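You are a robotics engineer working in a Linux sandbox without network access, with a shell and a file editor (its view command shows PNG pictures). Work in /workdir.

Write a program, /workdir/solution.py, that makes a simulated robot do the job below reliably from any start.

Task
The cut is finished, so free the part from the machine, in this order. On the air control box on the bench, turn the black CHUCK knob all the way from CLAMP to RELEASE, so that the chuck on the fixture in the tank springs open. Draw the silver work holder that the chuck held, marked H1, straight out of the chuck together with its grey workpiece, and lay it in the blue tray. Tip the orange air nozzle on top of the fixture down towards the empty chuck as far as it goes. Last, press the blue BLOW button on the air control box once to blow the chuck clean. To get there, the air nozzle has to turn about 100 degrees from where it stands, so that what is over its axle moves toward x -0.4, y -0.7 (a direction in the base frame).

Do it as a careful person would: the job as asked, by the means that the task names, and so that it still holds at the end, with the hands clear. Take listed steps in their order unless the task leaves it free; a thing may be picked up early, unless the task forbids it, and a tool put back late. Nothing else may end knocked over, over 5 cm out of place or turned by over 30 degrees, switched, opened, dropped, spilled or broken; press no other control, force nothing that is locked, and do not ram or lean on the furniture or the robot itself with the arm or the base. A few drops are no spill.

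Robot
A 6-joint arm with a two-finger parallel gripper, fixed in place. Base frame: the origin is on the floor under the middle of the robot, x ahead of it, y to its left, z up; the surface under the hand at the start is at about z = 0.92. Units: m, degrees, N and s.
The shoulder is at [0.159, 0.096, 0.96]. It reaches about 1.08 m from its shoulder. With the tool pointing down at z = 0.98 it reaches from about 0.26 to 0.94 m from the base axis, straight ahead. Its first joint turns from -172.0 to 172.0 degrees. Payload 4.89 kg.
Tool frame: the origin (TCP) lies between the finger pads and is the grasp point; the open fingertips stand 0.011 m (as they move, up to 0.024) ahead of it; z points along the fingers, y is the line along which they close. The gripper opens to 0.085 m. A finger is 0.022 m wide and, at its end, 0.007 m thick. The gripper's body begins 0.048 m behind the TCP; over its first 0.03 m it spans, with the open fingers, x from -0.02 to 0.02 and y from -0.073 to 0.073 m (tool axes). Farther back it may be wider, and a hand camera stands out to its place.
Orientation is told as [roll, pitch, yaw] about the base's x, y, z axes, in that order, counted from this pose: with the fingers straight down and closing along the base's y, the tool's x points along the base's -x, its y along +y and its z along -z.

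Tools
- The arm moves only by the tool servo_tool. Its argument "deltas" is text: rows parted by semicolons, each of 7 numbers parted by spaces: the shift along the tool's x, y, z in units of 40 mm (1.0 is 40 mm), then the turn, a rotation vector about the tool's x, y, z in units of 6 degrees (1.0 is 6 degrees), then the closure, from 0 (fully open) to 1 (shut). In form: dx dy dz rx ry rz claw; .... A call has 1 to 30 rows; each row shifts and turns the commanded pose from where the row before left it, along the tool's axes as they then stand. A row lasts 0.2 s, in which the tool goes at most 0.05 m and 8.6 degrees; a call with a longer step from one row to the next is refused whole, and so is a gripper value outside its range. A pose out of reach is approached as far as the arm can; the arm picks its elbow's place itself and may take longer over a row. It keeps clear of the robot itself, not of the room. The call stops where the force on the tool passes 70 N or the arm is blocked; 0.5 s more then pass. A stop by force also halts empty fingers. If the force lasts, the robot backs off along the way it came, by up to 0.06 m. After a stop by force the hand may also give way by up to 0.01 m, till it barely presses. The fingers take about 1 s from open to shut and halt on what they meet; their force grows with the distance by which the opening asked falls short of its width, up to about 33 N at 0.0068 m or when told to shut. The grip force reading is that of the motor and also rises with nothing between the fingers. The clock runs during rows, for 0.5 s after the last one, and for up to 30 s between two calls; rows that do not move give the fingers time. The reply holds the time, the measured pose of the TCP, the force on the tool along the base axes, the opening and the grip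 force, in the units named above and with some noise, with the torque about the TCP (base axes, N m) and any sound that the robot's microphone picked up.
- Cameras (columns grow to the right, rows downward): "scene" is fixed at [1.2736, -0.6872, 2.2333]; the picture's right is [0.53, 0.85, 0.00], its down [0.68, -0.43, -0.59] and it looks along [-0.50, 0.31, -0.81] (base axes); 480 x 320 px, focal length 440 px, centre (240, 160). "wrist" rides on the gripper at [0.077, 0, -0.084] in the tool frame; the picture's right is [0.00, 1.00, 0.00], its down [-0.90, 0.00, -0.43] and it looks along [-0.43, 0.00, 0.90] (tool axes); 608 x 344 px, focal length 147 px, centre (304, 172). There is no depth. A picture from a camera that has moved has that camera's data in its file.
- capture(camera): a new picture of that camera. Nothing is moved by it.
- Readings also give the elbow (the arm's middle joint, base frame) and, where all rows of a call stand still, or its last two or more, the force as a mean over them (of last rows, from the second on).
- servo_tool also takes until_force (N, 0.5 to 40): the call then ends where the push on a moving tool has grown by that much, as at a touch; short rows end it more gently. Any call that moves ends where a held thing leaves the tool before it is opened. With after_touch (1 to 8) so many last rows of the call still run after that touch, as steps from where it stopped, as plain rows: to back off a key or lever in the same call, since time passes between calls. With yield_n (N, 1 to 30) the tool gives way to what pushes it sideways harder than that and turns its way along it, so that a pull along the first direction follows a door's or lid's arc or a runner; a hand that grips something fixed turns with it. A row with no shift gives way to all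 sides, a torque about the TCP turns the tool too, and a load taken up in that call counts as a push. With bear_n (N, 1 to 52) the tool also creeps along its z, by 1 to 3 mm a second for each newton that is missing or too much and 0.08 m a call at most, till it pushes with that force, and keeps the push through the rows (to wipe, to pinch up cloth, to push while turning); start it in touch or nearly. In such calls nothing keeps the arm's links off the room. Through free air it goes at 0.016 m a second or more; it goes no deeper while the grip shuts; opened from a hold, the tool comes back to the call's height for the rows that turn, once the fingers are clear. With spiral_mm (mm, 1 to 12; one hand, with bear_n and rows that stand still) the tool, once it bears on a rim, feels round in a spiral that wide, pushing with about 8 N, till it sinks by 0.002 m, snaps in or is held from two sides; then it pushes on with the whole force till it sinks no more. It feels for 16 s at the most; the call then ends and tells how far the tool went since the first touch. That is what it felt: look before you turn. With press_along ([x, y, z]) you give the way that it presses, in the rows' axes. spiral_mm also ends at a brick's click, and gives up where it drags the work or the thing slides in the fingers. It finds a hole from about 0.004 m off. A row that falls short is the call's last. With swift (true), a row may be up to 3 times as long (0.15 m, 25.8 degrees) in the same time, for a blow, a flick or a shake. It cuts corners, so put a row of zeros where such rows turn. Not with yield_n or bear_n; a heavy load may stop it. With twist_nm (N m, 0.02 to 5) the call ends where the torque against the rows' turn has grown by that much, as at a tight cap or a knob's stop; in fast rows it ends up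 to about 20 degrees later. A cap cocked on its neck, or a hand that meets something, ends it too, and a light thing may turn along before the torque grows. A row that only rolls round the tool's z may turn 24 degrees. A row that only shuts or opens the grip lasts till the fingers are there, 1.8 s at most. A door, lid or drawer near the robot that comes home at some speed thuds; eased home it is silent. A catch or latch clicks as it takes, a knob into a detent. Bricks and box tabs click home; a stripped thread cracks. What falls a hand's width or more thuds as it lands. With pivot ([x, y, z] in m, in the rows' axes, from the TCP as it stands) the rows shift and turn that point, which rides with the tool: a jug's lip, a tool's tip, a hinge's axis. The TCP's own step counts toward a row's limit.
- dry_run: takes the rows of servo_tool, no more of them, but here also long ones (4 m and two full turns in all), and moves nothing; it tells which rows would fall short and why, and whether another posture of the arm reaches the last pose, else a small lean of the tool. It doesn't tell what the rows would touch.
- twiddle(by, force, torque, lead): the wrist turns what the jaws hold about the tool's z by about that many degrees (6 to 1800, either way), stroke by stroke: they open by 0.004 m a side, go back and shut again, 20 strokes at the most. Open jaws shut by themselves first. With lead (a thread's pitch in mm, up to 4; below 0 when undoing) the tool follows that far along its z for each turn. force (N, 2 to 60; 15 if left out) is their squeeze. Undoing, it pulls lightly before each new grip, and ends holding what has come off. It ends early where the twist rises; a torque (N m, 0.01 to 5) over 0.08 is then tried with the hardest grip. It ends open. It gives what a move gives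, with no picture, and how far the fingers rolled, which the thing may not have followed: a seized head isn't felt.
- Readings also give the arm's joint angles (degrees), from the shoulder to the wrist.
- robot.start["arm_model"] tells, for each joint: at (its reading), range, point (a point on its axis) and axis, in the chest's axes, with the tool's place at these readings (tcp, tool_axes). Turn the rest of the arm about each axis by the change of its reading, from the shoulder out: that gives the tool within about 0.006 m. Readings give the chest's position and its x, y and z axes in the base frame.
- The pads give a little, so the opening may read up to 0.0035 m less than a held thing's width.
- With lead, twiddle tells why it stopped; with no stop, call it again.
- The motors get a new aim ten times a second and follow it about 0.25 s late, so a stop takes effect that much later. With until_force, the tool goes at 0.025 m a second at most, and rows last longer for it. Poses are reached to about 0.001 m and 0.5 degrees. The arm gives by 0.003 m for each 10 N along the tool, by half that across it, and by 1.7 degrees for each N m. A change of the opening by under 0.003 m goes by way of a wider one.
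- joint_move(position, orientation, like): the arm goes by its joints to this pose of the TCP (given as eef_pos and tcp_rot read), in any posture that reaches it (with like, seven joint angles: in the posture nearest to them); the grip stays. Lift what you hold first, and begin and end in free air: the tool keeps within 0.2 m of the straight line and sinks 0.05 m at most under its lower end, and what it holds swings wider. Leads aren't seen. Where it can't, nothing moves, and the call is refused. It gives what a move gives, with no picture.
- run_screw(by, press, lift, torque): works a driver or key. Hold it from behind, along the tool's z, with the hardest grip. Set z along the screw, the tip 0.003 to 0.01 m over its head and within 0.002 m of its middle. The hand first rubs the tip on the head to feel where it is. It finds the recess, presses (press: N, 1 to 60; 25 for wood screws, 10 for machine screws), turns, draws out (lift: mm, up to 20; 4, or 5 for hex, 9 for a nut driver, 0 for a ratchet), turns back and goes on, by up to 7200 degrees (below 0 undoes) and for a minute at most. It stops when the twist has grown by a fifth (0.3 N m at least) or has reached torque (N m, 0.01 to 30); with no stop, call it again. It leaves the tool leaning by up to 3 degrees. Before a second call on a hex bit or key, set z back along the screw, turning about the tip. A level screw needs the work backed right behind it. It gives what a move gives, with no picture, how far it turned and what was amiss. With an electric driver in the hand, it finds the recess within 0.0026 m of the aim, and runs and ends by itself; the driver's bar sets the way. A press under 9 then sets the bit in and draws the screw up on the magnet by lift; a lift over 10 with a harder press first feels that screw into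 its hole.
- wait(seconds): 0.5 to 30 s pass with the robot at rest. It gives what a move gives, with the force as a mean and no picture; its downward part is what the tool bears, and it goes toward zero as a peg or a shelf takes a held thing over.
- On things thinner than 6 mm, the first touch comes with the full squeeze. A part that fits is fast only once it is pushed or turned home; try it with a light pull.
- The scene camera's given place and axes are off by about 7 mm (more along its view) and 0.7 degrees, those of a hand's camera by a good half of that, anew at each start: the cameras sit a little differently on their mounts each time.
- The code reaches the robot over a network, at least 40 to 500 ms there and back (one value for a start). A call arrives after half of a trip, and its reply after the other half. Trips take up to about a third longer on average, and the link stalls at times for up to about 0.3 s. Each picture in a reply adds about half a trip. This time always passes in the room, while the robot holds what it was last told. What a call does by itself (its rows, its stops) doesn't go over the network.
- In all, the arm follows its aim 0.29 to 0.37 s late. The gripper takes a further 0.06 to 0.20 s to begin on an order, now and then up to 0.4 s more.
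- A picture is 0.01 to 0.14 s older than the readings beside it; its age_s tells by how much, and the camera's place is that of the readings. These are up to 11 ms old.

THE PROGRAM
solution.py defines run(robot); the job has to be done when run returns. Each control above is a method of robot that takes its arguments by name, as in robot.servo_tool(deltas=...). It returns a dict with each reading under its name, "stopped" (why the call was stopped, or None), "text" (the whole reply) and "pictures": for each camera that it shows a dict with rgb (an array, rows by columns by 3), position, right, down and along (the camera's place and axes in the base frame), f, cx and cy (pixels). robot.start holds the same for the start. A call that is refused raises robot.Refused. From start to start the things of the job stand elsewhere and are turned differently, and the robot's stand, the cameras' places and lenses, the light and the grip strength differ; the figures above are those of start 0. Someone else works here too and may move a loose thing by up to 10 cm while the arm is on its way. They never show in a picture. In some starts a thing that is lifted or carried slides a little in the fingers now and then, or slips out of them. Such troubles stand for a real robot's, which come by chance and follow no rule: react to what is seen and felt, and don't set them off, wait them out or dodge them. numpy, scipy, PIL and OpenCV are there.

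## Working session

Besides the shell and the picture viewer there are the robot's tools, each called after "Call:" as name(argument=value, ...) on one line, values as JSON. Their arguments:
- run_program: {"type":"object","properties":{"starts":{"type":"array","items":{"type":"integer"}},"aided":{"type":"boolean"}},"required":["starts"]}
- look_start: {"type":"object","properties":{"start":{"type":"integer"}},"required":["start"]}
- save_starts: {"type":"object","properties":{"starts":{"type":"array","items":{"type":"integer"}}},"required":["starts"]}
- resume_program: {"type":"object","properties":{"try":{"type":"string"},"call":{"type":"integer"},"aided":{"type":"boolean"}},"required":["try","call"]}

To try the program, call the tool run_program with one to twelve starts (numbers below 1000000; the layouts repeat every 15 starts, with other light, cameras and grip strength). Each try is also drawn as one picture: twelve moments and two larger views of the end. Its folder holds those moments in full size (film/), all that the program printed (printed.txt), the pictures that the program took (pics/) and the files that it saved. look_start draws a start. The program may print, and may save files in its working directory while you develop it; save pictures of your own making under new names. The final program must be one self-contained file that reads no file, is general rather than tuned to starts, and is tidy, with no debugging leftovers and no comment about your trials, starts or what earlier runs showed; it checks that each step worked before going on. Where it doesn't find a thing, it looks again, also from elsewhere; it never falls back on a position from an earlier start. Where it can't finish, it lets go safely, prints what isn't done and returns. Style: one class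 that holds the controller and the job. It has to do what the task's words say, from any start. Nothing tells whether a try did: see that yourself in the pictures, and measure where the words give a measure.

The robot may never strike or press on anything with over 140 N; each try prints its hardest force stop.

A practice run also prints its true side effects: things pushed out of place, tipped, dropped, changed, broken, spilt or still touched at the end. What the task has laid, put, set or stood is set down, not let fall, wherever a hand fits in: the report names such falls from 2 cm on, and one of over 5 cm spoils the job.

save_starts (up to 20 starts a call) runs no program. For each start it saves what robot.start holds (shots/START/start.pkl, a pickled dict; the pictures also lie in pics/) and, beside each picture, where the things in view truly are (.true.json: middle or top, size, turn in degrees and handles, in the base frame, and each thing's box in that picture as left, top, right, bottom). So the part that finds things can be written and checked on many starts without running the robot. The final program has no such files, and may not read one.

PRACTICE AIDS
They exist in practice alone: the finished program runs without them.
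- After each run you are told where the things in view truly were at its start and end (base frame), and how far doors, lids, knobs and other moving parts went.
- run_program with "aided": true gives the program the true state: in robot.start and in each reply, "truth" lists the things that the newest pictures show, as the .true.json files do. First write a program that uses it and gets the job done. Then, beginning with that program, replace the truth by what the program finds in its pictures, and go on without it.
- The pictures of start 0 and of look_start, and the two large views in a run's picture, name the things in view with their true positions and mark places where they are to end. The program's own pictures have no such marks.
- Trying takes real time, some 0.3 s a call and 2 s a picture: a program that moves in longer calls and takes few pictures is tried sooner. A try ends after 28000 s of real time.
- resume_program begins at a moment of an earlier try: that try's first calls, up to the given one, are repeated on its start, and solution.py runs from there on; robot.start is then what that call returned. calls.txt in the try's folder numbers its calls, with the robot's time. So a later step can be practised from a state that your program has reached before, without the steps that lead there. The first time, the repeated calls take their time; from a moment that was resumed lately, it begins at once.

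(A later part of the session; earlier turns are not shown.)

Call:
run_program(starts=[3004,4509,6010,7513,9012,10503,12005,13508])

```text
start 3004: the program ran to its end; ended at 197 s after 70 calls; force stops 0; side effects: none; picture: runs/019_start3004/film.png
truly, at the start (base frame, m): chuck valve middle [0.832, -0.236, 0.982], turned to 90.0 degrees (shut 0.0, open 90.0); work holder middle [0.115, -0.742, 0.915], turned 169.0 degrees; finished parts tray top [0.406, -0.281, 0.923], turned 131.0 degrees; air nozzle middle [0.201, -0.666, 0.994], turned to 0.0 degrees (shut 0.0, open 100.0); blow button middle [0.78, -0.276, 0.977], slid to -0.0 (shut 0.0, open 0.005); finished parts tray middle [0.406, -0.281, 0.935], turned 131.0 degrees
truly, at the end (base frame, m): chuck valve middle [0.832, -0.235, 0.982], turned to -0.0 degrees (shut 0.0, open 90.0); work holder middle [0.442, -0.306, 0.949], turned 128.0 degrees; finished parts tray top [0.406, -0.281, 0.923], turned 131.0 degrees; air nozzle middle [0.193, -0.66, 0.981], turned to 100.0 degrees (shut 0.0, open 100.0); blow button middle [0.78, -0.276, 0.977], slid to -0.0 (shut 0.0, open 0.005); metal workpiece middle [0.394, -0.246, 0.949], turned 128.0 degrees; air supply valve middle [0.895, -0.174, 0.982], turned to 90.0 degrees (shut 0.0, open 90.0); finished parts tray middle [0.406, -0.281, 0.935], turned 131.0 degrees
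truly, parts that move: chuck valve turns from 0 (shut) to 90 (open) degrees: 90 at the start, -0 to 90 on the way, -0 at the end; air nozzle turns from 0 (shut) to 100 (open) degrees: 0 at the start, 0 to 100 on the way, 100 at the end; blow button slides from 0 (shut) to 5 (open) mm: -0 at the start, -0 to -0 on the way, -0 at the end; chuck turns from 0 (shut) to 360 (open) degrees: -0 at the start, -0 to -0 on the way, 0 at the end; clamp screw turns from 0 (shut) to 180 (open) degrees: 0 at the start, 0 to 0 on the way, 0 at the end; air supply valve turns from 0 (shut) to 90 (open) degrees: 90 at the start, 90 to 90 on the way, 90 at the end; tank door slides from 0 (shut) to 270 (open) mm: 270 at the start, 270 to 270 on the way, 270 at the end

start 4509: the program ran to its end; ended at 198 s after 73 calls; force stops 0; side effects: none; picture: runs/019_start4509/film.png
truly, at the start (base frame, m): chuck valve middle [0.307, 0.762, 0.982], turned to 90.0 degrees (shut 0.0, open 90.0); work holder middle [0.812, 0.045, 0.915], turned -101.0 degrees; finished parts tray top [0.148, 0.511, 0.923], turned -111.0 degrees; air nozzle middle [0.737, 0.13, 0.994], turned to 0.0 degrees (shut 0.0, open 100.0); blow button middle [0.347, 0.709, 0.977], slid to -0.0 (shut 0.0, open 0.005); finished parts tray middle [0.148, 0.511, 0.935], turned -111.0 degrees
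truly, at the end (base frame, m): chuck valve middle [0.306, 0.762, 0.982], turned to -0.0 degrees (shut 0.0, open 90.0); work holder middle [0.162, 0.554, 0.949], turned -111.0 degrees; finished parts tray top [0.148, 0.511, 0.923], turned -111.0 degrees; air nozzle middle [0.731, 0.122, 0.981], turned to 100.0 degrees (shut 0.0, open 100.0); blow button middle [0.347, 0.709, 0.977], slid to -0.0 (shut 0.0, open 0.005); metal workpiece middle [0.134, 0.482, 0.949], turned -111.0 degrees; finished parts tray middle [0.148, 0.511, 0.935], turned -111.0 degrees; air supply valve middle [0.245, 0.824, 0.982], turned to 90.0 degrees (shut 0.0, open 90.0); top drawer middle [0.248, 0.506, 0.801], slid to 0.0 (shut 0.0, open 0.42)
truly, parts that move: chuck valve turns from 0 (shut) to 90 (open) degrees: 90 at the start, -0 to 90 on the way, -0 at the end; air nozzle turns from 0 (shut) to 100 (open) degrees: 0 at the start, 0 to 100 on the way, 100 at the end; blow button slides from 0 (shut) to 5 (open) mm: -0 at the start, -0 to -0 on the way, -0 at the end; chuck turns from 0 (shut) to 360 (open) degrees: -0 at the start, -0 to -0 on the way, -0 at the end; clamp screw turns from 0 (shut) to 180 (open) degrees: 0 at the start, 0 to 0 on the way, -0 at the end; air supply valve turns from 0 (shut) to 90 (open) degrees: 90 at the start, 90 to 90 on the way, 90 at the end; top drawer slides from 0 (shut) to 420 (open) mm: 0 at the start, 0 to 0 on the way, 0 at the end; second drawer slides from 0 (shut) to 420 (open) mm: 0 at the start, 0 to 0 on the way, 0 at the end

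start 6010: the program ran to its end; ended at 208 s after 76 calls; force stops 0; side effects: none; picture: runs/019_start6010/film.png
truly, at the start (base frame, m): chuck valve middle [0.903, -0.166, 0.982], turned to 90.0 degrees (shut 0.0, open 90.0); work holder middle [0.186, -0.671, 0.915], turned 169.0 degrees; finished parts tray top [0.721, -0.034, 0.923], turned 162.0 degrees; air nozzle middle [0.272, -0.595, 0.994], turned to 0.0 degrees (shut 0.0, open 100.0); blow button middle [0.851, -0.205, 0.977], slid to -0.0 (shut 0.0, open 0.005); chuck middle [0.216, -0.641, 0.915], turned to -0.0 degrees (shut 0.0, open 360.0); metal workpiece middle [0.131, -0.726, 0.915], turned 171.0 degrees
truly, at the end (base frame, m): chuck valve middle [0.903, -0.164, 0.982], turned to -0.0 degrees (shut 0.0, open 90.0); work holder middle [0.753, -0.045, 0.949], turned 162.0 degrees; air nozzle middle [0.263, -0.589, 0.981], turned to 100.0 degrees (shut 0.0, open 100.0); blow button middle [0.851, -0.205, 0.977], slid to -0.0 (shut 0.0, open 0.005); metal workpiece middle [0.68, -0.022, 0.949], turned 162.0 degrees; finished parts tray middle [0.721, -0.034, 0.935], turned 162.0 degrees; air supply valve middle [0.965, -0.103, 0.982], turned to 90.0 degrees (shut 0.0, open 90.0)
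truly, parts that move: chuck valve turns from 0 (shut) to 90 (open) degrees: 90 at the start, -0 to 90 on the way, -0 at the end; air nozzle turns from 0 (shut) to 100 (open) degrees: 0 at the start, 0 to 100 on the way, 100 at the end; blow button slides from 0 (shut) to 5 (open) mm: -0 at the start, -0 to 4.5 on the way, -0 at the end; chuck turns from 0 (shut) to 360 (open) degrees: -0 at the start, -0 to -0 on the way, 0 at the end; clamp screw turns from 0 (shut) to 180 (open) degrees: 0 at the start, 0 to 0 on the way, 0 at the end; air supply valve turns from 0 (shut) to 90 (open) degrees: 90 at the start, 90 to 90 on the way, 90 at the end; tank door slides from 0 (shut) to 270 (open) mm: 270 at the start, 270 to 270 on the way, 270 at the end

start 7513: the program ran to its end; ended at 228 s after 76 calls; force stops 0; side effects: none; picture: runs/019_start7513/film.png
truly, at the start (base frame, m): chuck valve middle [0.806, 0.671, 0.982], turned to 90.0 degrees (shut 0.0, open 90.0); work holder middle [0.656, -0.193, 0.915], turned -146.0 degrees; finished parts tray top [0.559, 0.404, 0.923], turned 99.0 degrees; air nozzle middle [0.663, -0.079, 0.994], turned to 0.0 degrees (shut 0.0, open 100.0)
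truly, at the end (base frame, m): chuck valve middle [0.805, 0.672, 0.982], turned to -0.0 degrees (shut 0.0, open 90.0); work holder middle [0.576, 0.438, 0.949], turned -79.0 degrees; finished parts tray top [0.559, 0.404, 0.923], turned 99.0 degrees; air nozzle middle [0.653, -0.081, 0.981], turned to 100.0 degrees (shut 0.0, open 100.0); blow button middle [0.797, 0.606, 0.977], slid to -0.0 (shut 0.0, open 0.005); metal workpiece middle [0.588, 0.362, 0.949], turned -79.0 degrees; finished parts tray middle [0.559, 0.404, 0.935], turned 99.0 degrees
truly, parts that move: chuck valve turns from 0 (shut) to 90 (open) degrees: 90 at the start, -0 to 90 on the way, -0 at the end; air nozzle turns from 0 (shut) to 100 (open) degrees: 0 at the start, 0 to 100 on the way, 100 at the end; chuck turns from 0 (shut) to 360 (open) degrees: -0 at the start, -0 to -0 on the way, -0 at the end; clamp screw turns from 0 (shut) to 180 (open) degrees: 0 at the start, 0 to 0 on the way, 0 at the end; air supply valve turns from 0 (shut) to 90 (open) degrees: 90 at the start, 90 to 90 on the way, 90 at the end; top drawer slides from 0 (shut) to 420 (open) mm: 0 at the start, 0 to 0 on the way, 0 at the end; blow button slides from 0 (shut) to 5 (open) mm: -0 at the start, -0 to -0 on the way, -0 at the end; tank door slides from 0 (shut) to 270 (open) mm: 270 at the start, 270 to 270 on the way, 270 at the end

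start 9012: the program ran to its end; ended at 220 s after 77 calls; force stops 0; side effects: none; picture: runs/019_start9012/film.png
truly, at the start (base frame, m): chuck valve middle [0.024, 0.974, 0.982], turned to 90.0 degrees (shut 0.0, open 90.0); work holder middle [0.53, 0.257, 0.915], turned -101.0 degrees; finished parts tray top [-0.027, 0.718, 0.923], turned 42.0 degrees; air nozzle middle [0.454, 0.342, 0.994], turned to 0.0 degrees (shut 0.0, open 100.0); blow button middle [0.064, 0.921, 0.977], slid to -0.0 (shut 0.0, open 0.005)
truly, at the end (base frame, m): chuck valve middle [0.022, 0.974, 0.982], turned to -0.0 degrees (shut 0.0, open 90.0); work holder middle [-0.053, 0.696, 0.949], turned 42.0 degrees; finished parts tray top [-0.027, 0.718, 0.923], turned 42.0 degrees; air nozzle middle [0.448, 0.334, 0.981], turned to 100.0 degrees (shut 0.0, open 100.0); blow button middle [0.064, 0.921, 0.977], slid to -0.0 (shut 0.0, open 0.005); metal workpiece middle [0.004, 0.748, 0.949], turned 42.0 degrees; finished parts tray middle [-0.027, 0.718, 0.935], turned 42.0 degrees
truly, parts that move: chuck valve turns from 0 (shut) to 90 (open) degrees: 90 at the start, -0 to 90 on the way, -0 at the end; air nozzle turns from 0 (shut) to 100 (open) degrees: 0 at the start, 0 to 100 on the way, 100 at the end; blow button slides from 0 (shut) to 5 (open) mm: -0 at the start, -0 to 4.4 on the way, -0 at the end; chuck turns from 0 (shut) to 360 (open) degrees: -0 at the start, -0 to -0 on the way, -0 at the end; clamp screw turns from 0 (shut) to 180 (open) degrees: 0 at the start, 0 to 0 on the way, 0 at the end; air supply valve turns from 0 (shut) to 90 (open) degrees: 90 at the start, 90 to 90 on the way, 90 at the end; tank door slides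 from 0 (shut) to 270 (open) mm: 270 at the start, 270 to 270 on the way, 270 at the end

start 10503: the program ran to its end; ended at 210 s after 75 calls; force stops 0; side effects: none; picture: runs/019_start10503/film.png
truly, at the start (base frame, m): chuck valve middle [0.806, 0.521, 0.982], turned to 90.0 degrees (shut 0.0, open 90.0); work holder middle [0.656, -0.343, 0.915], turned -146.0 degrees; finished parts tray top [0.582, 0.511, 0.923], turned 145.0 degrees; air nozzle middle [0.663, -0.229, 0.994], turned to 0.0 degrees (shut 0.0, open 100.0); blow button middle [0.797, 0.456, 0.977], slid to -0.0 (shut 0.0, open 0.005)
truly, at the end (base frame, m): chuck valve middle [0.805, 0.522, 0.982], turned to -0.0 degrees (shut 0.0, open 90.0); work holder middle [0.554, 0.53, 0.949], turned -37.0 degrees; finished parts tray top [0.582, 0.511, 0.923], turned 145.0 degrees; air nozzle middle [0.653, -0.231, 0.981], turned to 100.0 degrees (shut 0.0, open 100.0); blow button middle [0.797, 0.456, 0.977], slid to -0.0 (shut 0.0, open 0.005); metal workpiece middle [0.616, 0.484, 0.949], turned -37.0 degrees; finished parts tray middle [0.582, 0.511, 0.935], turned 145.0 degrees; top drawer middle [0.583, 0.382, 0.801], slid to 0.0 (shut 0.0, open 0.42)
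truly, parts that move: chuck valve turns from 0 (shut) to 90 (open) degrees: 90 at the start, 0 to 90 on the way, -0 at the end; air nozzle turns from 0 (shut) to 100 (open) degrees: 0 at the start, 0 to 100 on the way, 100 at the end; blow button slides from 0 (shut) to 5 (open) mm: -0 at the start, -0 to 4.3 on the way, -0 at the end; chuck turns from 0 (shut) to 360 (open) degrees: -0 at the start, -0 to -0 on the way, -0 at the end; clamp screw turns from 0 (shut) to 180 (open) degrees: 0 at the start, 0 to 180 on the way, 0 at the end; air supply valve turns from 0 (shut) to 90 (open) degrees: 90 at the start, 90 to 90 on the way, 90 at the end; top drawer slides from 0 (shut) to 420 (open) mm: 0 at the start, 0 to 0 on the way, 0 at the end; second drawer slides from 0 (shut) to 420 (open) mm: 0 at the start, 0 to 0 on the way, 0 at the end

start 12005: the program ran to its end; ended at 249 s after 77 calls; force stops 0; side effects: none; picture: runs/019_start12005/film.png
truly, at the start (base frame, m): chuck valve middle [0.856, 0.621, 0.982], turned to 90.0 degrees (shut 0.0, open 90.0); work holder middle [0.706, -0.243, 0.915], turned -146.0 degrees; finished parts tray top [0.551, 0.511, 0.923], turned 75.0 degrees; air nozzle middle [0.713, -0.129, 0.994], turned to 0.0 degrees (shut 0.0, open 100.0); blow button middle [0.847, 0.556, 0.977], slid to -0.0 (shut 0.0, open 0.005)
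truly, at the end (base frame, m): chuck valve middle [0.855, 0.623, 0.982], turned to -0.0 degrees (shut 0.0, open 90.0); work holder middle [0.547, 0.484, 0.949], turned 74.0 degrees; finished parts tray top [0.551, 0.511, 0.923], turned 75.0 degrees; air nozzle middle [0.703, -0.131, 0.981], turned to 100.0 degrees (shut 0.0, open 100.0); blow button middle [0.847, 0.556, 0.977], slid to -0.0 (shut 0.0, open 0.005); finished parts tray middle [0.551, 0.511, 0.935], turned 75.0 degrees; metal workpiece middle [0.568, 0.559, 0.949], turned 74.0 degrees
truly, parts that move: chuck valve turns from 0 (shut) to 90 (open) degrees: 90 at the start, -0 to 90 on the way, -0 at the end; air nozzle turns from 0 (shut) to 100 (open) degrees: 0 at the start, 0 to 100 on the way, 100 at the end; blow button slides from 0 (shut) to 5 (open) mm: -0 at the start, -0 to 4.4 on the way, -0 at the end; chuck turns from 0 (shut) to 360 (open) degrees: -0 at the start, -0 to -0 on the way, -0 at the end; clamp screw turns from 0 (shut) to 180 (open) degrees: 0 at the start, 0 to 0 on the way, 0 at the end; air supply valve turns from 0 (shut) to 90 (open) degrees: 90 at the start, 90 to 90 on the way, 90 at the end; tank door slides from 0 (shut) to 270 (open) mm: 270 at the start, 270 to 270 on the way, 270 at the end; top drawer slides from 0 (shut) to 420 (open) mm: 0 at the start, 0 to 0 on the way, 0 at the end

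start 13508: the program ran to its end; ended at 200 s after 71 calls; force stops 0; side effects: none; picture: runs/019_start13508/film.png
truly, at the start (base frame, m): chuck valve middle [1.044, -0.095, 0.982], turned to 90.0 degrees (shut 0.0, open 90.0); work holder middle [0.327, -0.6, 0.915], turned 169.0 degrees; finished parts tray top [0.631, -0.229, 0.923], turned -43.0 degrees; air nozzle middle [0.413, -0.525, 0.994], turned to 0.0 degrees (shut 0.0, open 100.0); blow button middle [0.992, -0.135, 0.977], slid to -0.0 (shut 0.0, open 0.005); finished parts tray middle [0.631, -0.229, 0.935], turned -43.0 degrees
truly, at the end (base frame, m): chuck valve middle [1.044, -0.093, 0.982], turned to -0.0 degrees (shut 0.0, open 90.0); work holder middle [0.659, -0.26, 0.949], turned 138.0 degrees; finished parts tray top [0.631, -0.229, 0.923], turned -43.0 degrees; air nozzle middle [0.405, -0.518, 0.981], turned to 100.0 degrees (shut 0.0, open 100.0); blow button middle [0.992, -0.135, 0.977], slid to -0.0 (shut 0.0, open 0.005); metal workpiece middle [0.602, -0.209, 0.949], turned 138.0 degrees; finished parts tray middle [0.631, -0.229, 0.935], turned -43.0 degrees
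truly, parts that move: chuck valve turns from 0 (shut) to 90 (open) degrees: 90 at the start, -0 to 90 on the way, -0 at the end; air nozzle turns from 0 (shut) to 100 (open) degrees: 0 at the start, 0 to 100 on the way, 100 at the end; blow button slides from 0 (shut) to 5 (open) mm: -0 at the start, -0 to 4.6 on the way, -0 at the end; chuck turns from 0 (shut) to 360 (open) degrees: -0 at the start, -0 to -0 on the way, -0 at the end; clamp screw turns from 0 (shut) to 180 (open) degrees: 0 at the start, 0 to 0 on the way, 0 at the end; air supply valve turns from 0 (shut) to 90 (open) degrees: 90 at the start, 90 to 90 on the way, 90 at the end; tank door slides from 0 (shut) to 270 (open) mm: 270 at the start, 270 to 270 on the way, 270 at the end
```

```bash
cd /workdir; cmp main.py solution.py && echo same; ls runs | tail -12; for n in 3004 4509 7513; do echo == $n; tail -7 runs/019_start$n/calls.txt | cut -c1-260; done; wc -l solution.py
```

```text
same
017_start9
018_start3
018_start4
018_start5
019_start10503
019_start12005
019_start13508
019_start3004
019_start4509
019_start6010
019_start7513
019_start9012
== 3004
64 178.8 s servo_tool
65 181.3 s servo_tool
66 185.3 s servo_tool
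67 189.7 s servo_tool
68 191.6 s servo_tool
69 194.2 s servo_tool
70 196.9 s servo_tool
== 4509
67 180.9 s servo_tool
68 183.3 s servo_tool
69 187.0 s servo_tool
70 191.5 s servo_tool
71 193.3 s servo_tool
72 195.8 s servo_tool
73 198.4 s servo_tool
== 7513
70 209.8 s servo_tool
71 213.5 s servo_tool
72 215.1 s servo_tool
73 219.7 s servo_tool
74 221.6 s servo_tool
75 225.2 s servo_tool
76 227.9 s servo_tool
947 solution.py
```

```bash
cd /workdir; sed -n 1,420p solution.py
```

```text
"""Release the chuck, lay the work holder in the tray, tip the air nozzle and blow.

Lengths are in metres and angles in degrees. A pose is a pair (position, axes).
A frame is an upright pose, [x, y, z, yaw], in the robot's base frame. The
constants give the shapes of the things; where they stand is found in pictures.
"""
import cv2
import numpy as np
from scipy.ndimage import gaussian_filter1d, map_coordinates
from scipy.optimize import least_squares
from scipy.spatial.transform import Rotation

X, Y, Z = np.eye(3)
DOWN = np.diag([-1.0, 1.0, -1.0])
BENCH_Z = 0.92

# Colours: hue, hue tolerance, least saturation, least chroma.
COLOURS = {
    "red": (2, 10, 0.38, 0.10),
    "orange": (23, 13, 0.42, 0.19),
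    "yellow": (58, 10, 0.42, 0.20),
    "blue": (223, 12, 0.28, 0.07),
}

# Control box. Origin: the CHUCK knob's axle on the white plate; x to CLAMP, y to RELEASE.
PLATE_Z = BENCH_Z + 0.05
PLATE = np.array([[-0.049, -0.0924, 0], [0.049, -0.0924, 0],
                  [0.049, 0.1368, 0], [-0.049, 0.1368, 0]])
BUTTON = np.array([-0.008, -0.065, 0.012])
KNOB_TURN = 90
RED_KNOB = np.array([0.001, 0.088, 0.013])
SKIRT_RADIUS, SKIRT_HEIGHT = 0.0145, 0.008
FIN = np.array([[x, y, z] for x in (-0.015, 0.021)
                for y in (-0.0045, 0.0045) for z in (SKIRT_HEIGHT, 0.026)])

# Machine. Origin: the nozzle's ball joint; the chuck opens to -y, the tank's back is at +x.
NOZZLE_Z = 0.988
NOZZLE_TURN = 100
NOZZLE_AXIS = np.array([0.7703, 0.2163, -0.5999])
SPOUT = np.array([[-0.0011, -0.0006, 0.0016, 0.0090], [0.0075, -0.0084, 0.0091, 0.0071],
                  [0.0162, -0.0162, 0.0166, 0.0058], [0.0251, -0.0243, 0.0243, 0.0028]])
SOCKET = np.array([[-0.0016, 0.0093, 0.0093, 0.0041], [0.0003, 0.0169, 0.0043, 0.0069],
                   [-0.0067, 0.0164, 0.0089, 0.0050]])
CHUCK_MOUTH = np.array([0.0, -0.109, -0.073])
POST_CAP = ([-0.290, 0.128, 0.142], [-0.235, 0.238, 0.142])
FRONT_RAIL = ([-0.248, -0.40, -0.163], [-0.248, 0.05, -0.163])
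BENCH_BEGINS = 0.25
TALL_THINGS = np.array([
    [[-0.295, 0.090, -1], [-0.200, 0.242, 0.142]],    # yellow post
    [[-0.210, 0.210, -1], [0.660, 0.252, 0.130]],     # wall between tank and bench
    [[-0.210, 0.090, -1], [-0.090, 0.220, 0.040]],    # block behind the post
    [[0.135, -0.750, 0.240], [0.800, -0.070, 0.660]],  # cover of the machine's head
    [[-0.290, -0.950, -1], [0.660, 0.210, -0.115]],   # work table
    [[-0.270, 0.250, -1], [1.000, 2.000, -0.068]],    # bench
])
LOW_THINGS = np.array([
    [[-0.040, -0.040, -1], [0.040, 0.070, 0.030]],    # nozzle and its fitting
    [[-0.040, -0.250, -1], [0.040, 0.000, -0.035]],   # chuck
    [[-0.270, 0.250, -1], [1.000, 2.000, 0.010]],     # whatever stands on the bench
])

# Work holder with its workpiece. Origin: where they balance; y runs to the spigot.
BALANCE = np.array([0.0, -0.057, 0.0])    # seen from the chuck's mouth
HOLDER_MIDDLE = 0.007
HOLDER_WIDTH = 0.05
HOLDER_WEIGHT = 7.0
HOLDER_SIDES = [([x, a, z], [x, b, z]) for x in (-0.025, 0.025)
                for a, b, z in ((-0.078, -0.010, 0.013), (0.0, 0.038, 0.025))]
HOLDER_TOPS = [    # half width, both ends and height of its parts: lying flat, or on its side
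    [(half, -0.082, -0.010, top), (0.025, -0.004, 0.040, 0.025), (0.006, 0.099, 0.064, 0.0)]
    for half, top in ((0.025, 0.013), (0.013, 0.025))]
HOLDER_CORNERS = np.array([[-0.025, -0.082, 0], [0.025, -0.082, 0],
                           [-0.025, 0.05, 0], [0.025, 0.05, 0], [0, 0.096, 0]])
DRAW = 0.07                               # this far out, the spigot is clear of the chuck
SAG = 0.002                               # the arm gives this much under the weight
DROOP = 7.0                               # the spigot's play in the open chuck

TRAY_SIZE = (0.24, 0.17)
TRAY_WALL = 0.01
TRAY_RIM_Z = BENCH_Z + 0.03
LYING_Z = BENCH_Z + 0.003 + HOLDER_WIDTH / 2    # of the holder's axis in the tray

# Robot: link lengths, and balls (x, y, z, radius in the tool frame) round the hand.
UPPER_ARM, FOREARM, WRIST_SIDE, WRIST_LINK, HAND = 0.425, 0.392, 0.134, 0.1, 0.242
HAND_BALLS = np.array([[0.08, 0, -0.09, 0.035], [0, 0.05, -0.06, 0.028], [0, -0.05, -0.06, 0.028],
                       [0, 0.045, 0, 0.015], [0, -0.045, 0, 0.015], [0, 0, 0.012, 0.015]])
TIP = np.array([0.011, 0.007, 0.024])     # a corner of the shut fingertips
MAST = (-0.06, -0.155, 0.025)             # x, y and radius of the mast on the robot's stand
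OPEN, ROUND_HOLDER, ROUND_FIN, SHUT = 0.0, 0.15, 0.72, 1.0    # closures of the fingers
HOVER = 0.11                              # height from which the holder is taken and set down
FREE_Z = BENCH_Z + 0.15                   # the hand is over all that stands on the bench
ROOM = 0.022                              # clearance that counts as ample

# What the fingers hide in the wrist picture, open and round the holder (left half).
OPEN_HAND = [(304, 344), (50, 344), (170, 230), (200, 220), (236, 186), (266, 186),
             (266, 262), (304, 262)]
FULL_HAND = [(304, 344), (60, 344), (200, 222), (236, 214), (248, 186), (240, 70), (304, 70)]


def turn(axis, degrees):
    return Rotation.from_rotvec(np.radians(degrees) * np.asarray(axis)).as_matrix()


def unit(v):
    return v / np.linalg.norm(v, axis=-1, keepdims=True)


def bearing(v):
    return np.degrees(np.arctan2(v[1], v[0]))


def wrap(degrees):
    return (degrees + 180) % 360 - 180


def place(frame, points):
    """Points of a frame, in the base frame."""
    return np.asarray(points, float) @ turn(Z, frame[3]).T + frame[:3]


def hand_axes(heading, lean=0.0, roll=0.0):
    """Tool axes with the fingers leaning from straight down towards a heading."""
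    return turn(Z, heading) @ turn(Y, -lean) @ DOWN @ turn(Z, roll)


def raised(pose, height):
    return pose[0] + height * Z, pose[1]


def chain(balls, count=8):
    """Balls set closely along the line through the given ones."""
    return np.vstack([np.linspace(a, b, count) for a, b in zip(balls, balls[1:])])


class Unloader:
    """The controller and the job. A step that can't be done raises RuntimeError."""

    def __init__(self, robot):
        self.robot = robot
        self.reading = robot.start
        self.aim = self.pose()
        self.closure = 0.0
        self.shoulder = np.add(robot.start["chest position"], robot.start["arm_model"]["point"][0])
        self.mount = np.zeros(6)    # the wrist camera's shift and turn on its mount
        self.machine = None
        self.box = None
        self.tray = None
        self.held = None            # the holder's pose in the tool frame while it is gripped

    # ------------------------------------------------------------------ motion

    def pose(self):
        axes = Rotation.from_euler("xyz", self.reading["tcp_rot"], degrees=True).as_matrix()
        return np.array(self.reading["eef_pos"]), axes @ DOWN

    def force(self):
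        return np.array(self.reading.get("mean force", self.reading["wrist_force"]))

    def follow(self, poses, step=0.03, rest=0, **guard):
        """Go through poses in straight lines. True if the guard ended the move at a touch."""
        rows, (p, axes) = [], self.aim
        for q, goal in poses:
            spin = Rotation.from_matrix(axes.T @ goal).as_rotvec(degrees=True)
            n = int(np.ceil(max(np.linalg.norm(q - p) / step, np.linalg.norm(spin) / 8, 1)))
            for i in range(n):
                shift = (axes @ turn(spin, i / n)).T @ (q - p) / n
                rows.append([*shift / 0.04, *spin / n / 6, self.closure])
            p, axes = q, goal
        rows += [[0] * 6 + [self.closure]] * rest
        self.aim = p, axes
        for i in range(0, len(rows), 30):
            text = "; ".join(" ".join(f"{v:.5f}" for v in row) for row in rows[i:i + 30])
            self.reading = self.robot.servo_tool(deltas=text, **guard)
            why = self.reading["stopped"]
            if not why and "out of reach" in self.reading["text"]:
                why = "the pose is out of reach"
            if why:
                self.aim = self.pose()
                if guard and "asked" in why:
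                    return True
                raise RuntimeError(f"a move was stopped: {why}")
        return False

    def move(self, pose, step=0.03):
        """Go straight to a pose through free air and come to rest there."""
        self.aim = self.pose()
        self.follow([pose], step, rest=2)

    def feel(self, pose, force):
        """Go slowly to a pose. True if something that stays put stops the tool on the way."""
        for _ in range(5):
            before = self.pose()[0]
            if not self.follow([pose], step=0.005, until_force=force):
                return False
            if np.linalg.norm(self.pose()[0] - before) < 0.003:
                break
        return True

    def approach(self, pose, name):
        """Go exactly to a pose that lies close to a thing but doesn't touch it."""
        for _ in range(3):
            self.aim = self.pose()
            if self.follow([pose], step=0.005, rest=2, until_force=12):
                raise RuntimeError(f"something is in the fingers' way at the {name}")
            if np.linalg.norm(self.pose()[0] - pose[0]) < 0.0013:
                break
        self.aim = self.pose()

    def grip(self, closure):
        self.closure = closure
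        try:
            self.follow([], rest=3)
        except RuntimeError:    # a jolt halts the fingers, and the hand gives way to it
            self.follow([], rest=3)

    def travel(self, goal):
        """Go to a pose by the simplest route that keeps clear of the machine."""
        def merit(route):
            gaps = self.clearances([start] + route, low=True)
            ramp = 0.004 * np.arange(-2, len(gaps) - 2)
            wanted = np.clip(np.minimum(gaps[0] + ramp, gaps[-1] + ramp[::-1]), 0.005, 0.05)
            return (gaps / wanted)[1:].min()

        start = self.aim = self.pose()
        routes = [self.between(start, goal)]
        for height in (1.23, 1.28):
            for radius in (0.7, 0.6, 0.5, 0.42):
                up, down = (self.gate(pose, height, radius) for pose in (start, goal))
                routes.append(self.between(start, up) + self.between(up, down, swing=True)
                              + self.between(down, goal))
        self.follow(self.first_good(routes, merit, 1.0), step=0.045, rest=2)

    def gate(self, pose, height, radius):
        """An upright pose above the given one, at most at this radius from the shoulder."""
        out, pan, _, heading = self.posture(pose)[:4]
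        p = self.shoulder + turn(Z, pan) @ X * min(max(out, 0.5), radius)
        return np.r_[p[:2], height], hand_axes(heading)

    def posture(self, pose):
        """A pose as radius, bearing, height, heading (within the wrist's range) and lean."""
        p, axes = pose
        out = p - self.shoulder
        hinge = np.cross(-Z, axes[:, 2])
        sine = np.linalg.norm(hinge)
        lean = hinge * np.degrees(np.arctan2(sine, -axes[2, 2])) / max(sine, 1e-9)
        middle = bearing(out) - 12
        heading = middle + wrap(bearing(-turn(lean, -1) @ axes[:, 0]) - middle)
        return np.r_[np.hypot(*out[:2]), bearing(out), p[2], heading, lean]

    def between(self, start, goal, swing=False):
        """Poses from start to goal, in a line or swinging round the first joint."""
        a, b = self.posture(start), self.posture(goal)
        spin = abs(b[3] - a[3]) + np.linalg.norm(b[4:] - a[4:])
        n = int(np.ceil(max(np.linalg.norm(goal[0] - start[0]) / 0.035, spin / 7.5, 1)))
        poses = []
        for share in np.arange(1, n + 1) / n:
            c, p = a + share * (b - a), start[0] + share * (goal[0] - start[0])
            if swing:
                p[:2] = (self.shoulder + turn(Z, c[1]) @ X * c[0])[:2]
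            poses.append((p, turn(c[4:], 1) @ hand_axes(c[3])))
        return poses

    def clearances(self, poses, low=False):
        """The room that the arm has at each pose: to the machine and to its own limits."""
        p, axes = (np.array(part) for part in zip(*poses))
        along = axes[:, :, 2]
        wrist = p - HAND * along
        out = wrist - self.shoulder
        pan = np.arctan2(out[:, 1], out[:, 0]) - np.arcsin(
            np.minimum(1, WRIST_SIDE / np.hypot(out[:, 0], out[:, 1])))
        ahead = np.outer(np.cos(pan), X) + np.outer(np.sin(pan), Y)
        side = np.cross(Z, ahead)
        link = unit(np.cross(along, side))
        cuff = wrist - WRIST_LINK * link - WRIST_SIDE * side
        span = np.linalg.norm(cuff - self.shoulder, axis=1)
        bend = (UPPER_ARM ** 2 + span ** 2 - FOREARM ** 2) / (2 * UPPER_ARM * span)
        rise = np.arccos(np.clip(bend, -1, 1)) + np.arctan2(
            (cuff - self.shoulder)[:, 2], ((cuff - self.shoulder) * ahead).sum(1))
        elbow = self.shoulder + UPPER_ARM * (np.cos(rise)[:, None] * ahead
                                             + np.outer(np.sin(rise), Z))
        links = [(self.shoulder + 0.138 * side, elbow + 0.138 * side, 0.055),
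                 (elbow + 0.02 * side, elbow + 0.147 * side, 0.06),
                 (elbow + 0.007 * side, cuff + 0.007 * side, 0.04),
                 (cuff - 0.025 * side, cuff + WRIST_SIDE * side, 0.045),
                 (wrist - (WRIST_LINK + 0.025) * link, wrist, 0.045),
                 (wrist - 0.025 * along, p - 0.09 * along, 0.042)]
        balls = [(c, r) for a, b, r in links for c in np.linspace(a, b, 20)]
        hand = list(HAND_BALLS if low else HAND_BALLS[:3])
        if low and self.held:
            hand += [np.r_[self.held[0] + y * self.held[1][:, 1], 0.03] for y in (-0.06, 0, 0.07)]
        balls += [(p + axes @ ball[:3], ball[3]) for ball in hand]
        centres, radii = (np.array(part) for part in zip(*balls))
        to_mast = np.linalg.norm(centres[..., :2] - MAST[:2], axis=-1) - MAST[2]
        centres = ((centres - self.machine[:3]) @ turn(Z, self.machine[3]))[:, :, None]
        things = np.vstack([TALL_THINGS, LOW_THINGS]) if low else TALL_THINGS
        outside = np.maximum(things[:, 0] - centres, centres - things[:, 1])
        to_things = np.linalg.norm(np.maximum(outside, 0), axis=-1) + np.minimum(outside.max(-1), 0)
        gaps = np.minimum(to_things.min(-1), to_mast) - radii[:, None]
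        roll = np.degrees(np.arccos(np.clip(-(link * axes[:, :, 0]).sum(1), -1, 1)))
        skew = np.degrees(np.arcsin(np.abs((along * side).sum(1))))
        spare_turn = np.array([174 - roll, 75 - skew, 168 - np.degrees(np.abs(pan))])
        spare_reach = UPPER_ARM + FOREARM - span
        return np.vstack([gaps, 0.7 * spare_reach, 0.003 * spare_turn]).min(0)

    @staticmethod
    def first_good(options, merit, enough):
        """The first option with enough merit, else the best one that has any."""
        merits = []
        for option in options:
            merits.append(merit(option))
            if merits[-1] >= enough:
                break
        if max(merits) <= 0:
            raise RuntimeError("the arm can't get there without touching the machine")
        return options[int(np.argmax(merits))]

    def choose(self, options, poses_of, low=False, room=ROOM):
        """The first option whose poses leave the arm ample room, else the one that leaves most."""
        return self.first_good(options, lambda o: self.clearances(poses_of(o), low).min(), room)

    # ----------------------------------------------------------------- cameras

    def view(self, picture, camera):
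        """A picture with its colours balanced and the part that the hand hides marked."""
        rgb = picture["rgb"].astype(np.float32) / 255
        sample = rgb[::3, ::3].reshape(-1, 3)
        least, most = sample.min(1), sample.max(1)
        grey = sample[(least > 0.1) & (most < 0.94) & (least > 0.65 * most)]
        if len(grey):
            rgb /= np.median(grey / grey.mean(1, keepdims=True), axis=0)
        hidden = np.zeros(rgb.shape[:2], np.uint8)
        if camera == "wrist":
            cv2.fillPoly(hidden, [np.array(FULL_HAND if self.held else OPEN_HAND)], 1)
            hidden = hidden | hidden[:, ::-1]
        return dict(picture, rgb=rgb, hsv=cv2.cvtColor(rgb, cv2.COLOR_RGB2HSV),
                    hidden=hidden, camera=camera)

    def look(self, camera="wrist"):
        return self.view(self.robot.capture(camera=camera)["pictures"][camera], camera)

    def look_from(self, poses):
        """A wrist picture from the first of these poses that suits the arm."""
        self.travel(self.choose(poses, lambda pose: [pose], low=True))
        return self.look()

    def camera(self, view):
        axes = np.stack([view["right"], view["down"], view["along"]], axis=1)
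        mount = self.mount if view["camera"] == "wrist" else np.zeros(6)
        return view["position"] + axes @ mount[:3], axes @ turn(mount[3:], 1)

    def project(self, view, points):
        origin, axes = self.camera(view)
        seen = (points - origin) @ axes
        centre = [view["cx"] - 0.5, view["cy"] - 0.5]
        return seen[..., :2] / np.maximum(seen[..., 2:], 1e-3) * view["f"] + centre

    def rays(self, view, pixels):
        origin, axes = self.camera(view)
        flat = (np.asarray(pixels) - [view["cx"] - 0.5, view["cy"] - 0.5]) / view["f"]
        return origin, unit(flat @ axes[:, :2].T + axes[:, 2])

    @staticmethod
    def sample(image, pixels, outside=0.0):
        return map_coordinates(np.asarray(image, np.float32), [pixels[..., 1], pixels[..., 0]],
                               order=1, cval=outside)

    @staticmethod
    def mask(view, colour):
        hue, tolerance, saturation, chroma = COLOURS[colour]
        h, s, v = cv2.split(view["hsv"])
        return (np.abs(wrap(h - hue)) < tolerance) & (s > saturation) & (s * v > chroma)

    def blobs(self, view, colour, height, least, most):
        """Places at a height of a colour's patches whose size lies between least and most."""
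        _, _, stats, middles = cv2.connectedComponentsWithStats(np.uint8(self.mask(view, colour)))
        found = []
        for area, middle in zip(stats[1:, cv2.CC_STAT_AREA], middles[1:]):
            origin, ray = self.rays(view, middle)
            if area >= 2 and ray[2] < -0.15:
                distance, slant = (height - origin[2]) / ray[2], ray @ view["along"]
                if least < np.sqrt(area * slant ** 3) * distance / view["f"] < most:
                    found.append(origin + distance * ray)
        return found

    # ----------------------------------------------------------------- finding

    def spot_machine(self, view):
        """The machine's rough frame: an orange nozzle with the yellow post and rail beside it."""
        yellow = self.mask(view, "yellow") * view["hsv"][..., 2]
        (x0, y0, z), (x1, y1, _) = POST_CAP
        cap = [[x, y, z] for x in np.linspace(x0, x1, 5) for y in np.linspace(y0, y1, 9)]
        rail = np.linspace(*FRONT_RAIL, 40)
        best, best_score = None, 0.45
        for spot in self.blobs(view, "orange", NOZZLE_Z + 0.007, 0.01, 0.04):
            frames = [np.r_[spot - turn(Z, yaw) @ [0.006, -0.002, 0.007], yaw]
                      for yaw in range(-180, 180, 2)]
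            parts = [np.array([place(frame, part) for frame in frames]) for part in (cap, rail)]
            seen = [self.sample(yellow, self.project(view, part)) for part in parts]
            scores = gaussian_filter1d(seen[0].mean(1) + 0.7 * seen[1].mean(1), 1, mode="wrap")
            if scores.max() > best_score:
                best, best_score = frames[int(scores.argmax())], scores.max()
        return best

    def spot_box(self, view):
        """The box's rough frame: a red knob and a blue button on a white plate."""
        light = view["rgb"].min(2)
        border = [[x, y, 0] for x in (-0.03, 0.03) for y in np.linspace(-0.08, 0.12, 12)]
        best, best_score = None, 0.4
        for red in self.blobs(view, "red", PLATE_Z + RED_KNOB[2], 0.012, 0.05):
            for blue in self.blobs(view, "blue", PLATE_Z + BUTTON[2], 0.007, 0.035):
                error = abs(np.linalg.norm(red - blue) - np.linalg.norm(RED_KNOB - BUTTON))
                yaw = bearing(red - blue) - bearing(RED_KNOB - BUTTON)
                frame = np.r_[(red + blue - turn(Z, yaw) @ (RED_KNOB + BUTTON)) / 2, yaw]
                pixels = self.project(view, place(frame, border))
                score = np.median(self.sample(light, pixels)) - 3 * error
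                if error < 0.025 and score > best_score:
                    best, best_score = frame, score
        return best

    def spot_tray(self, view):
```

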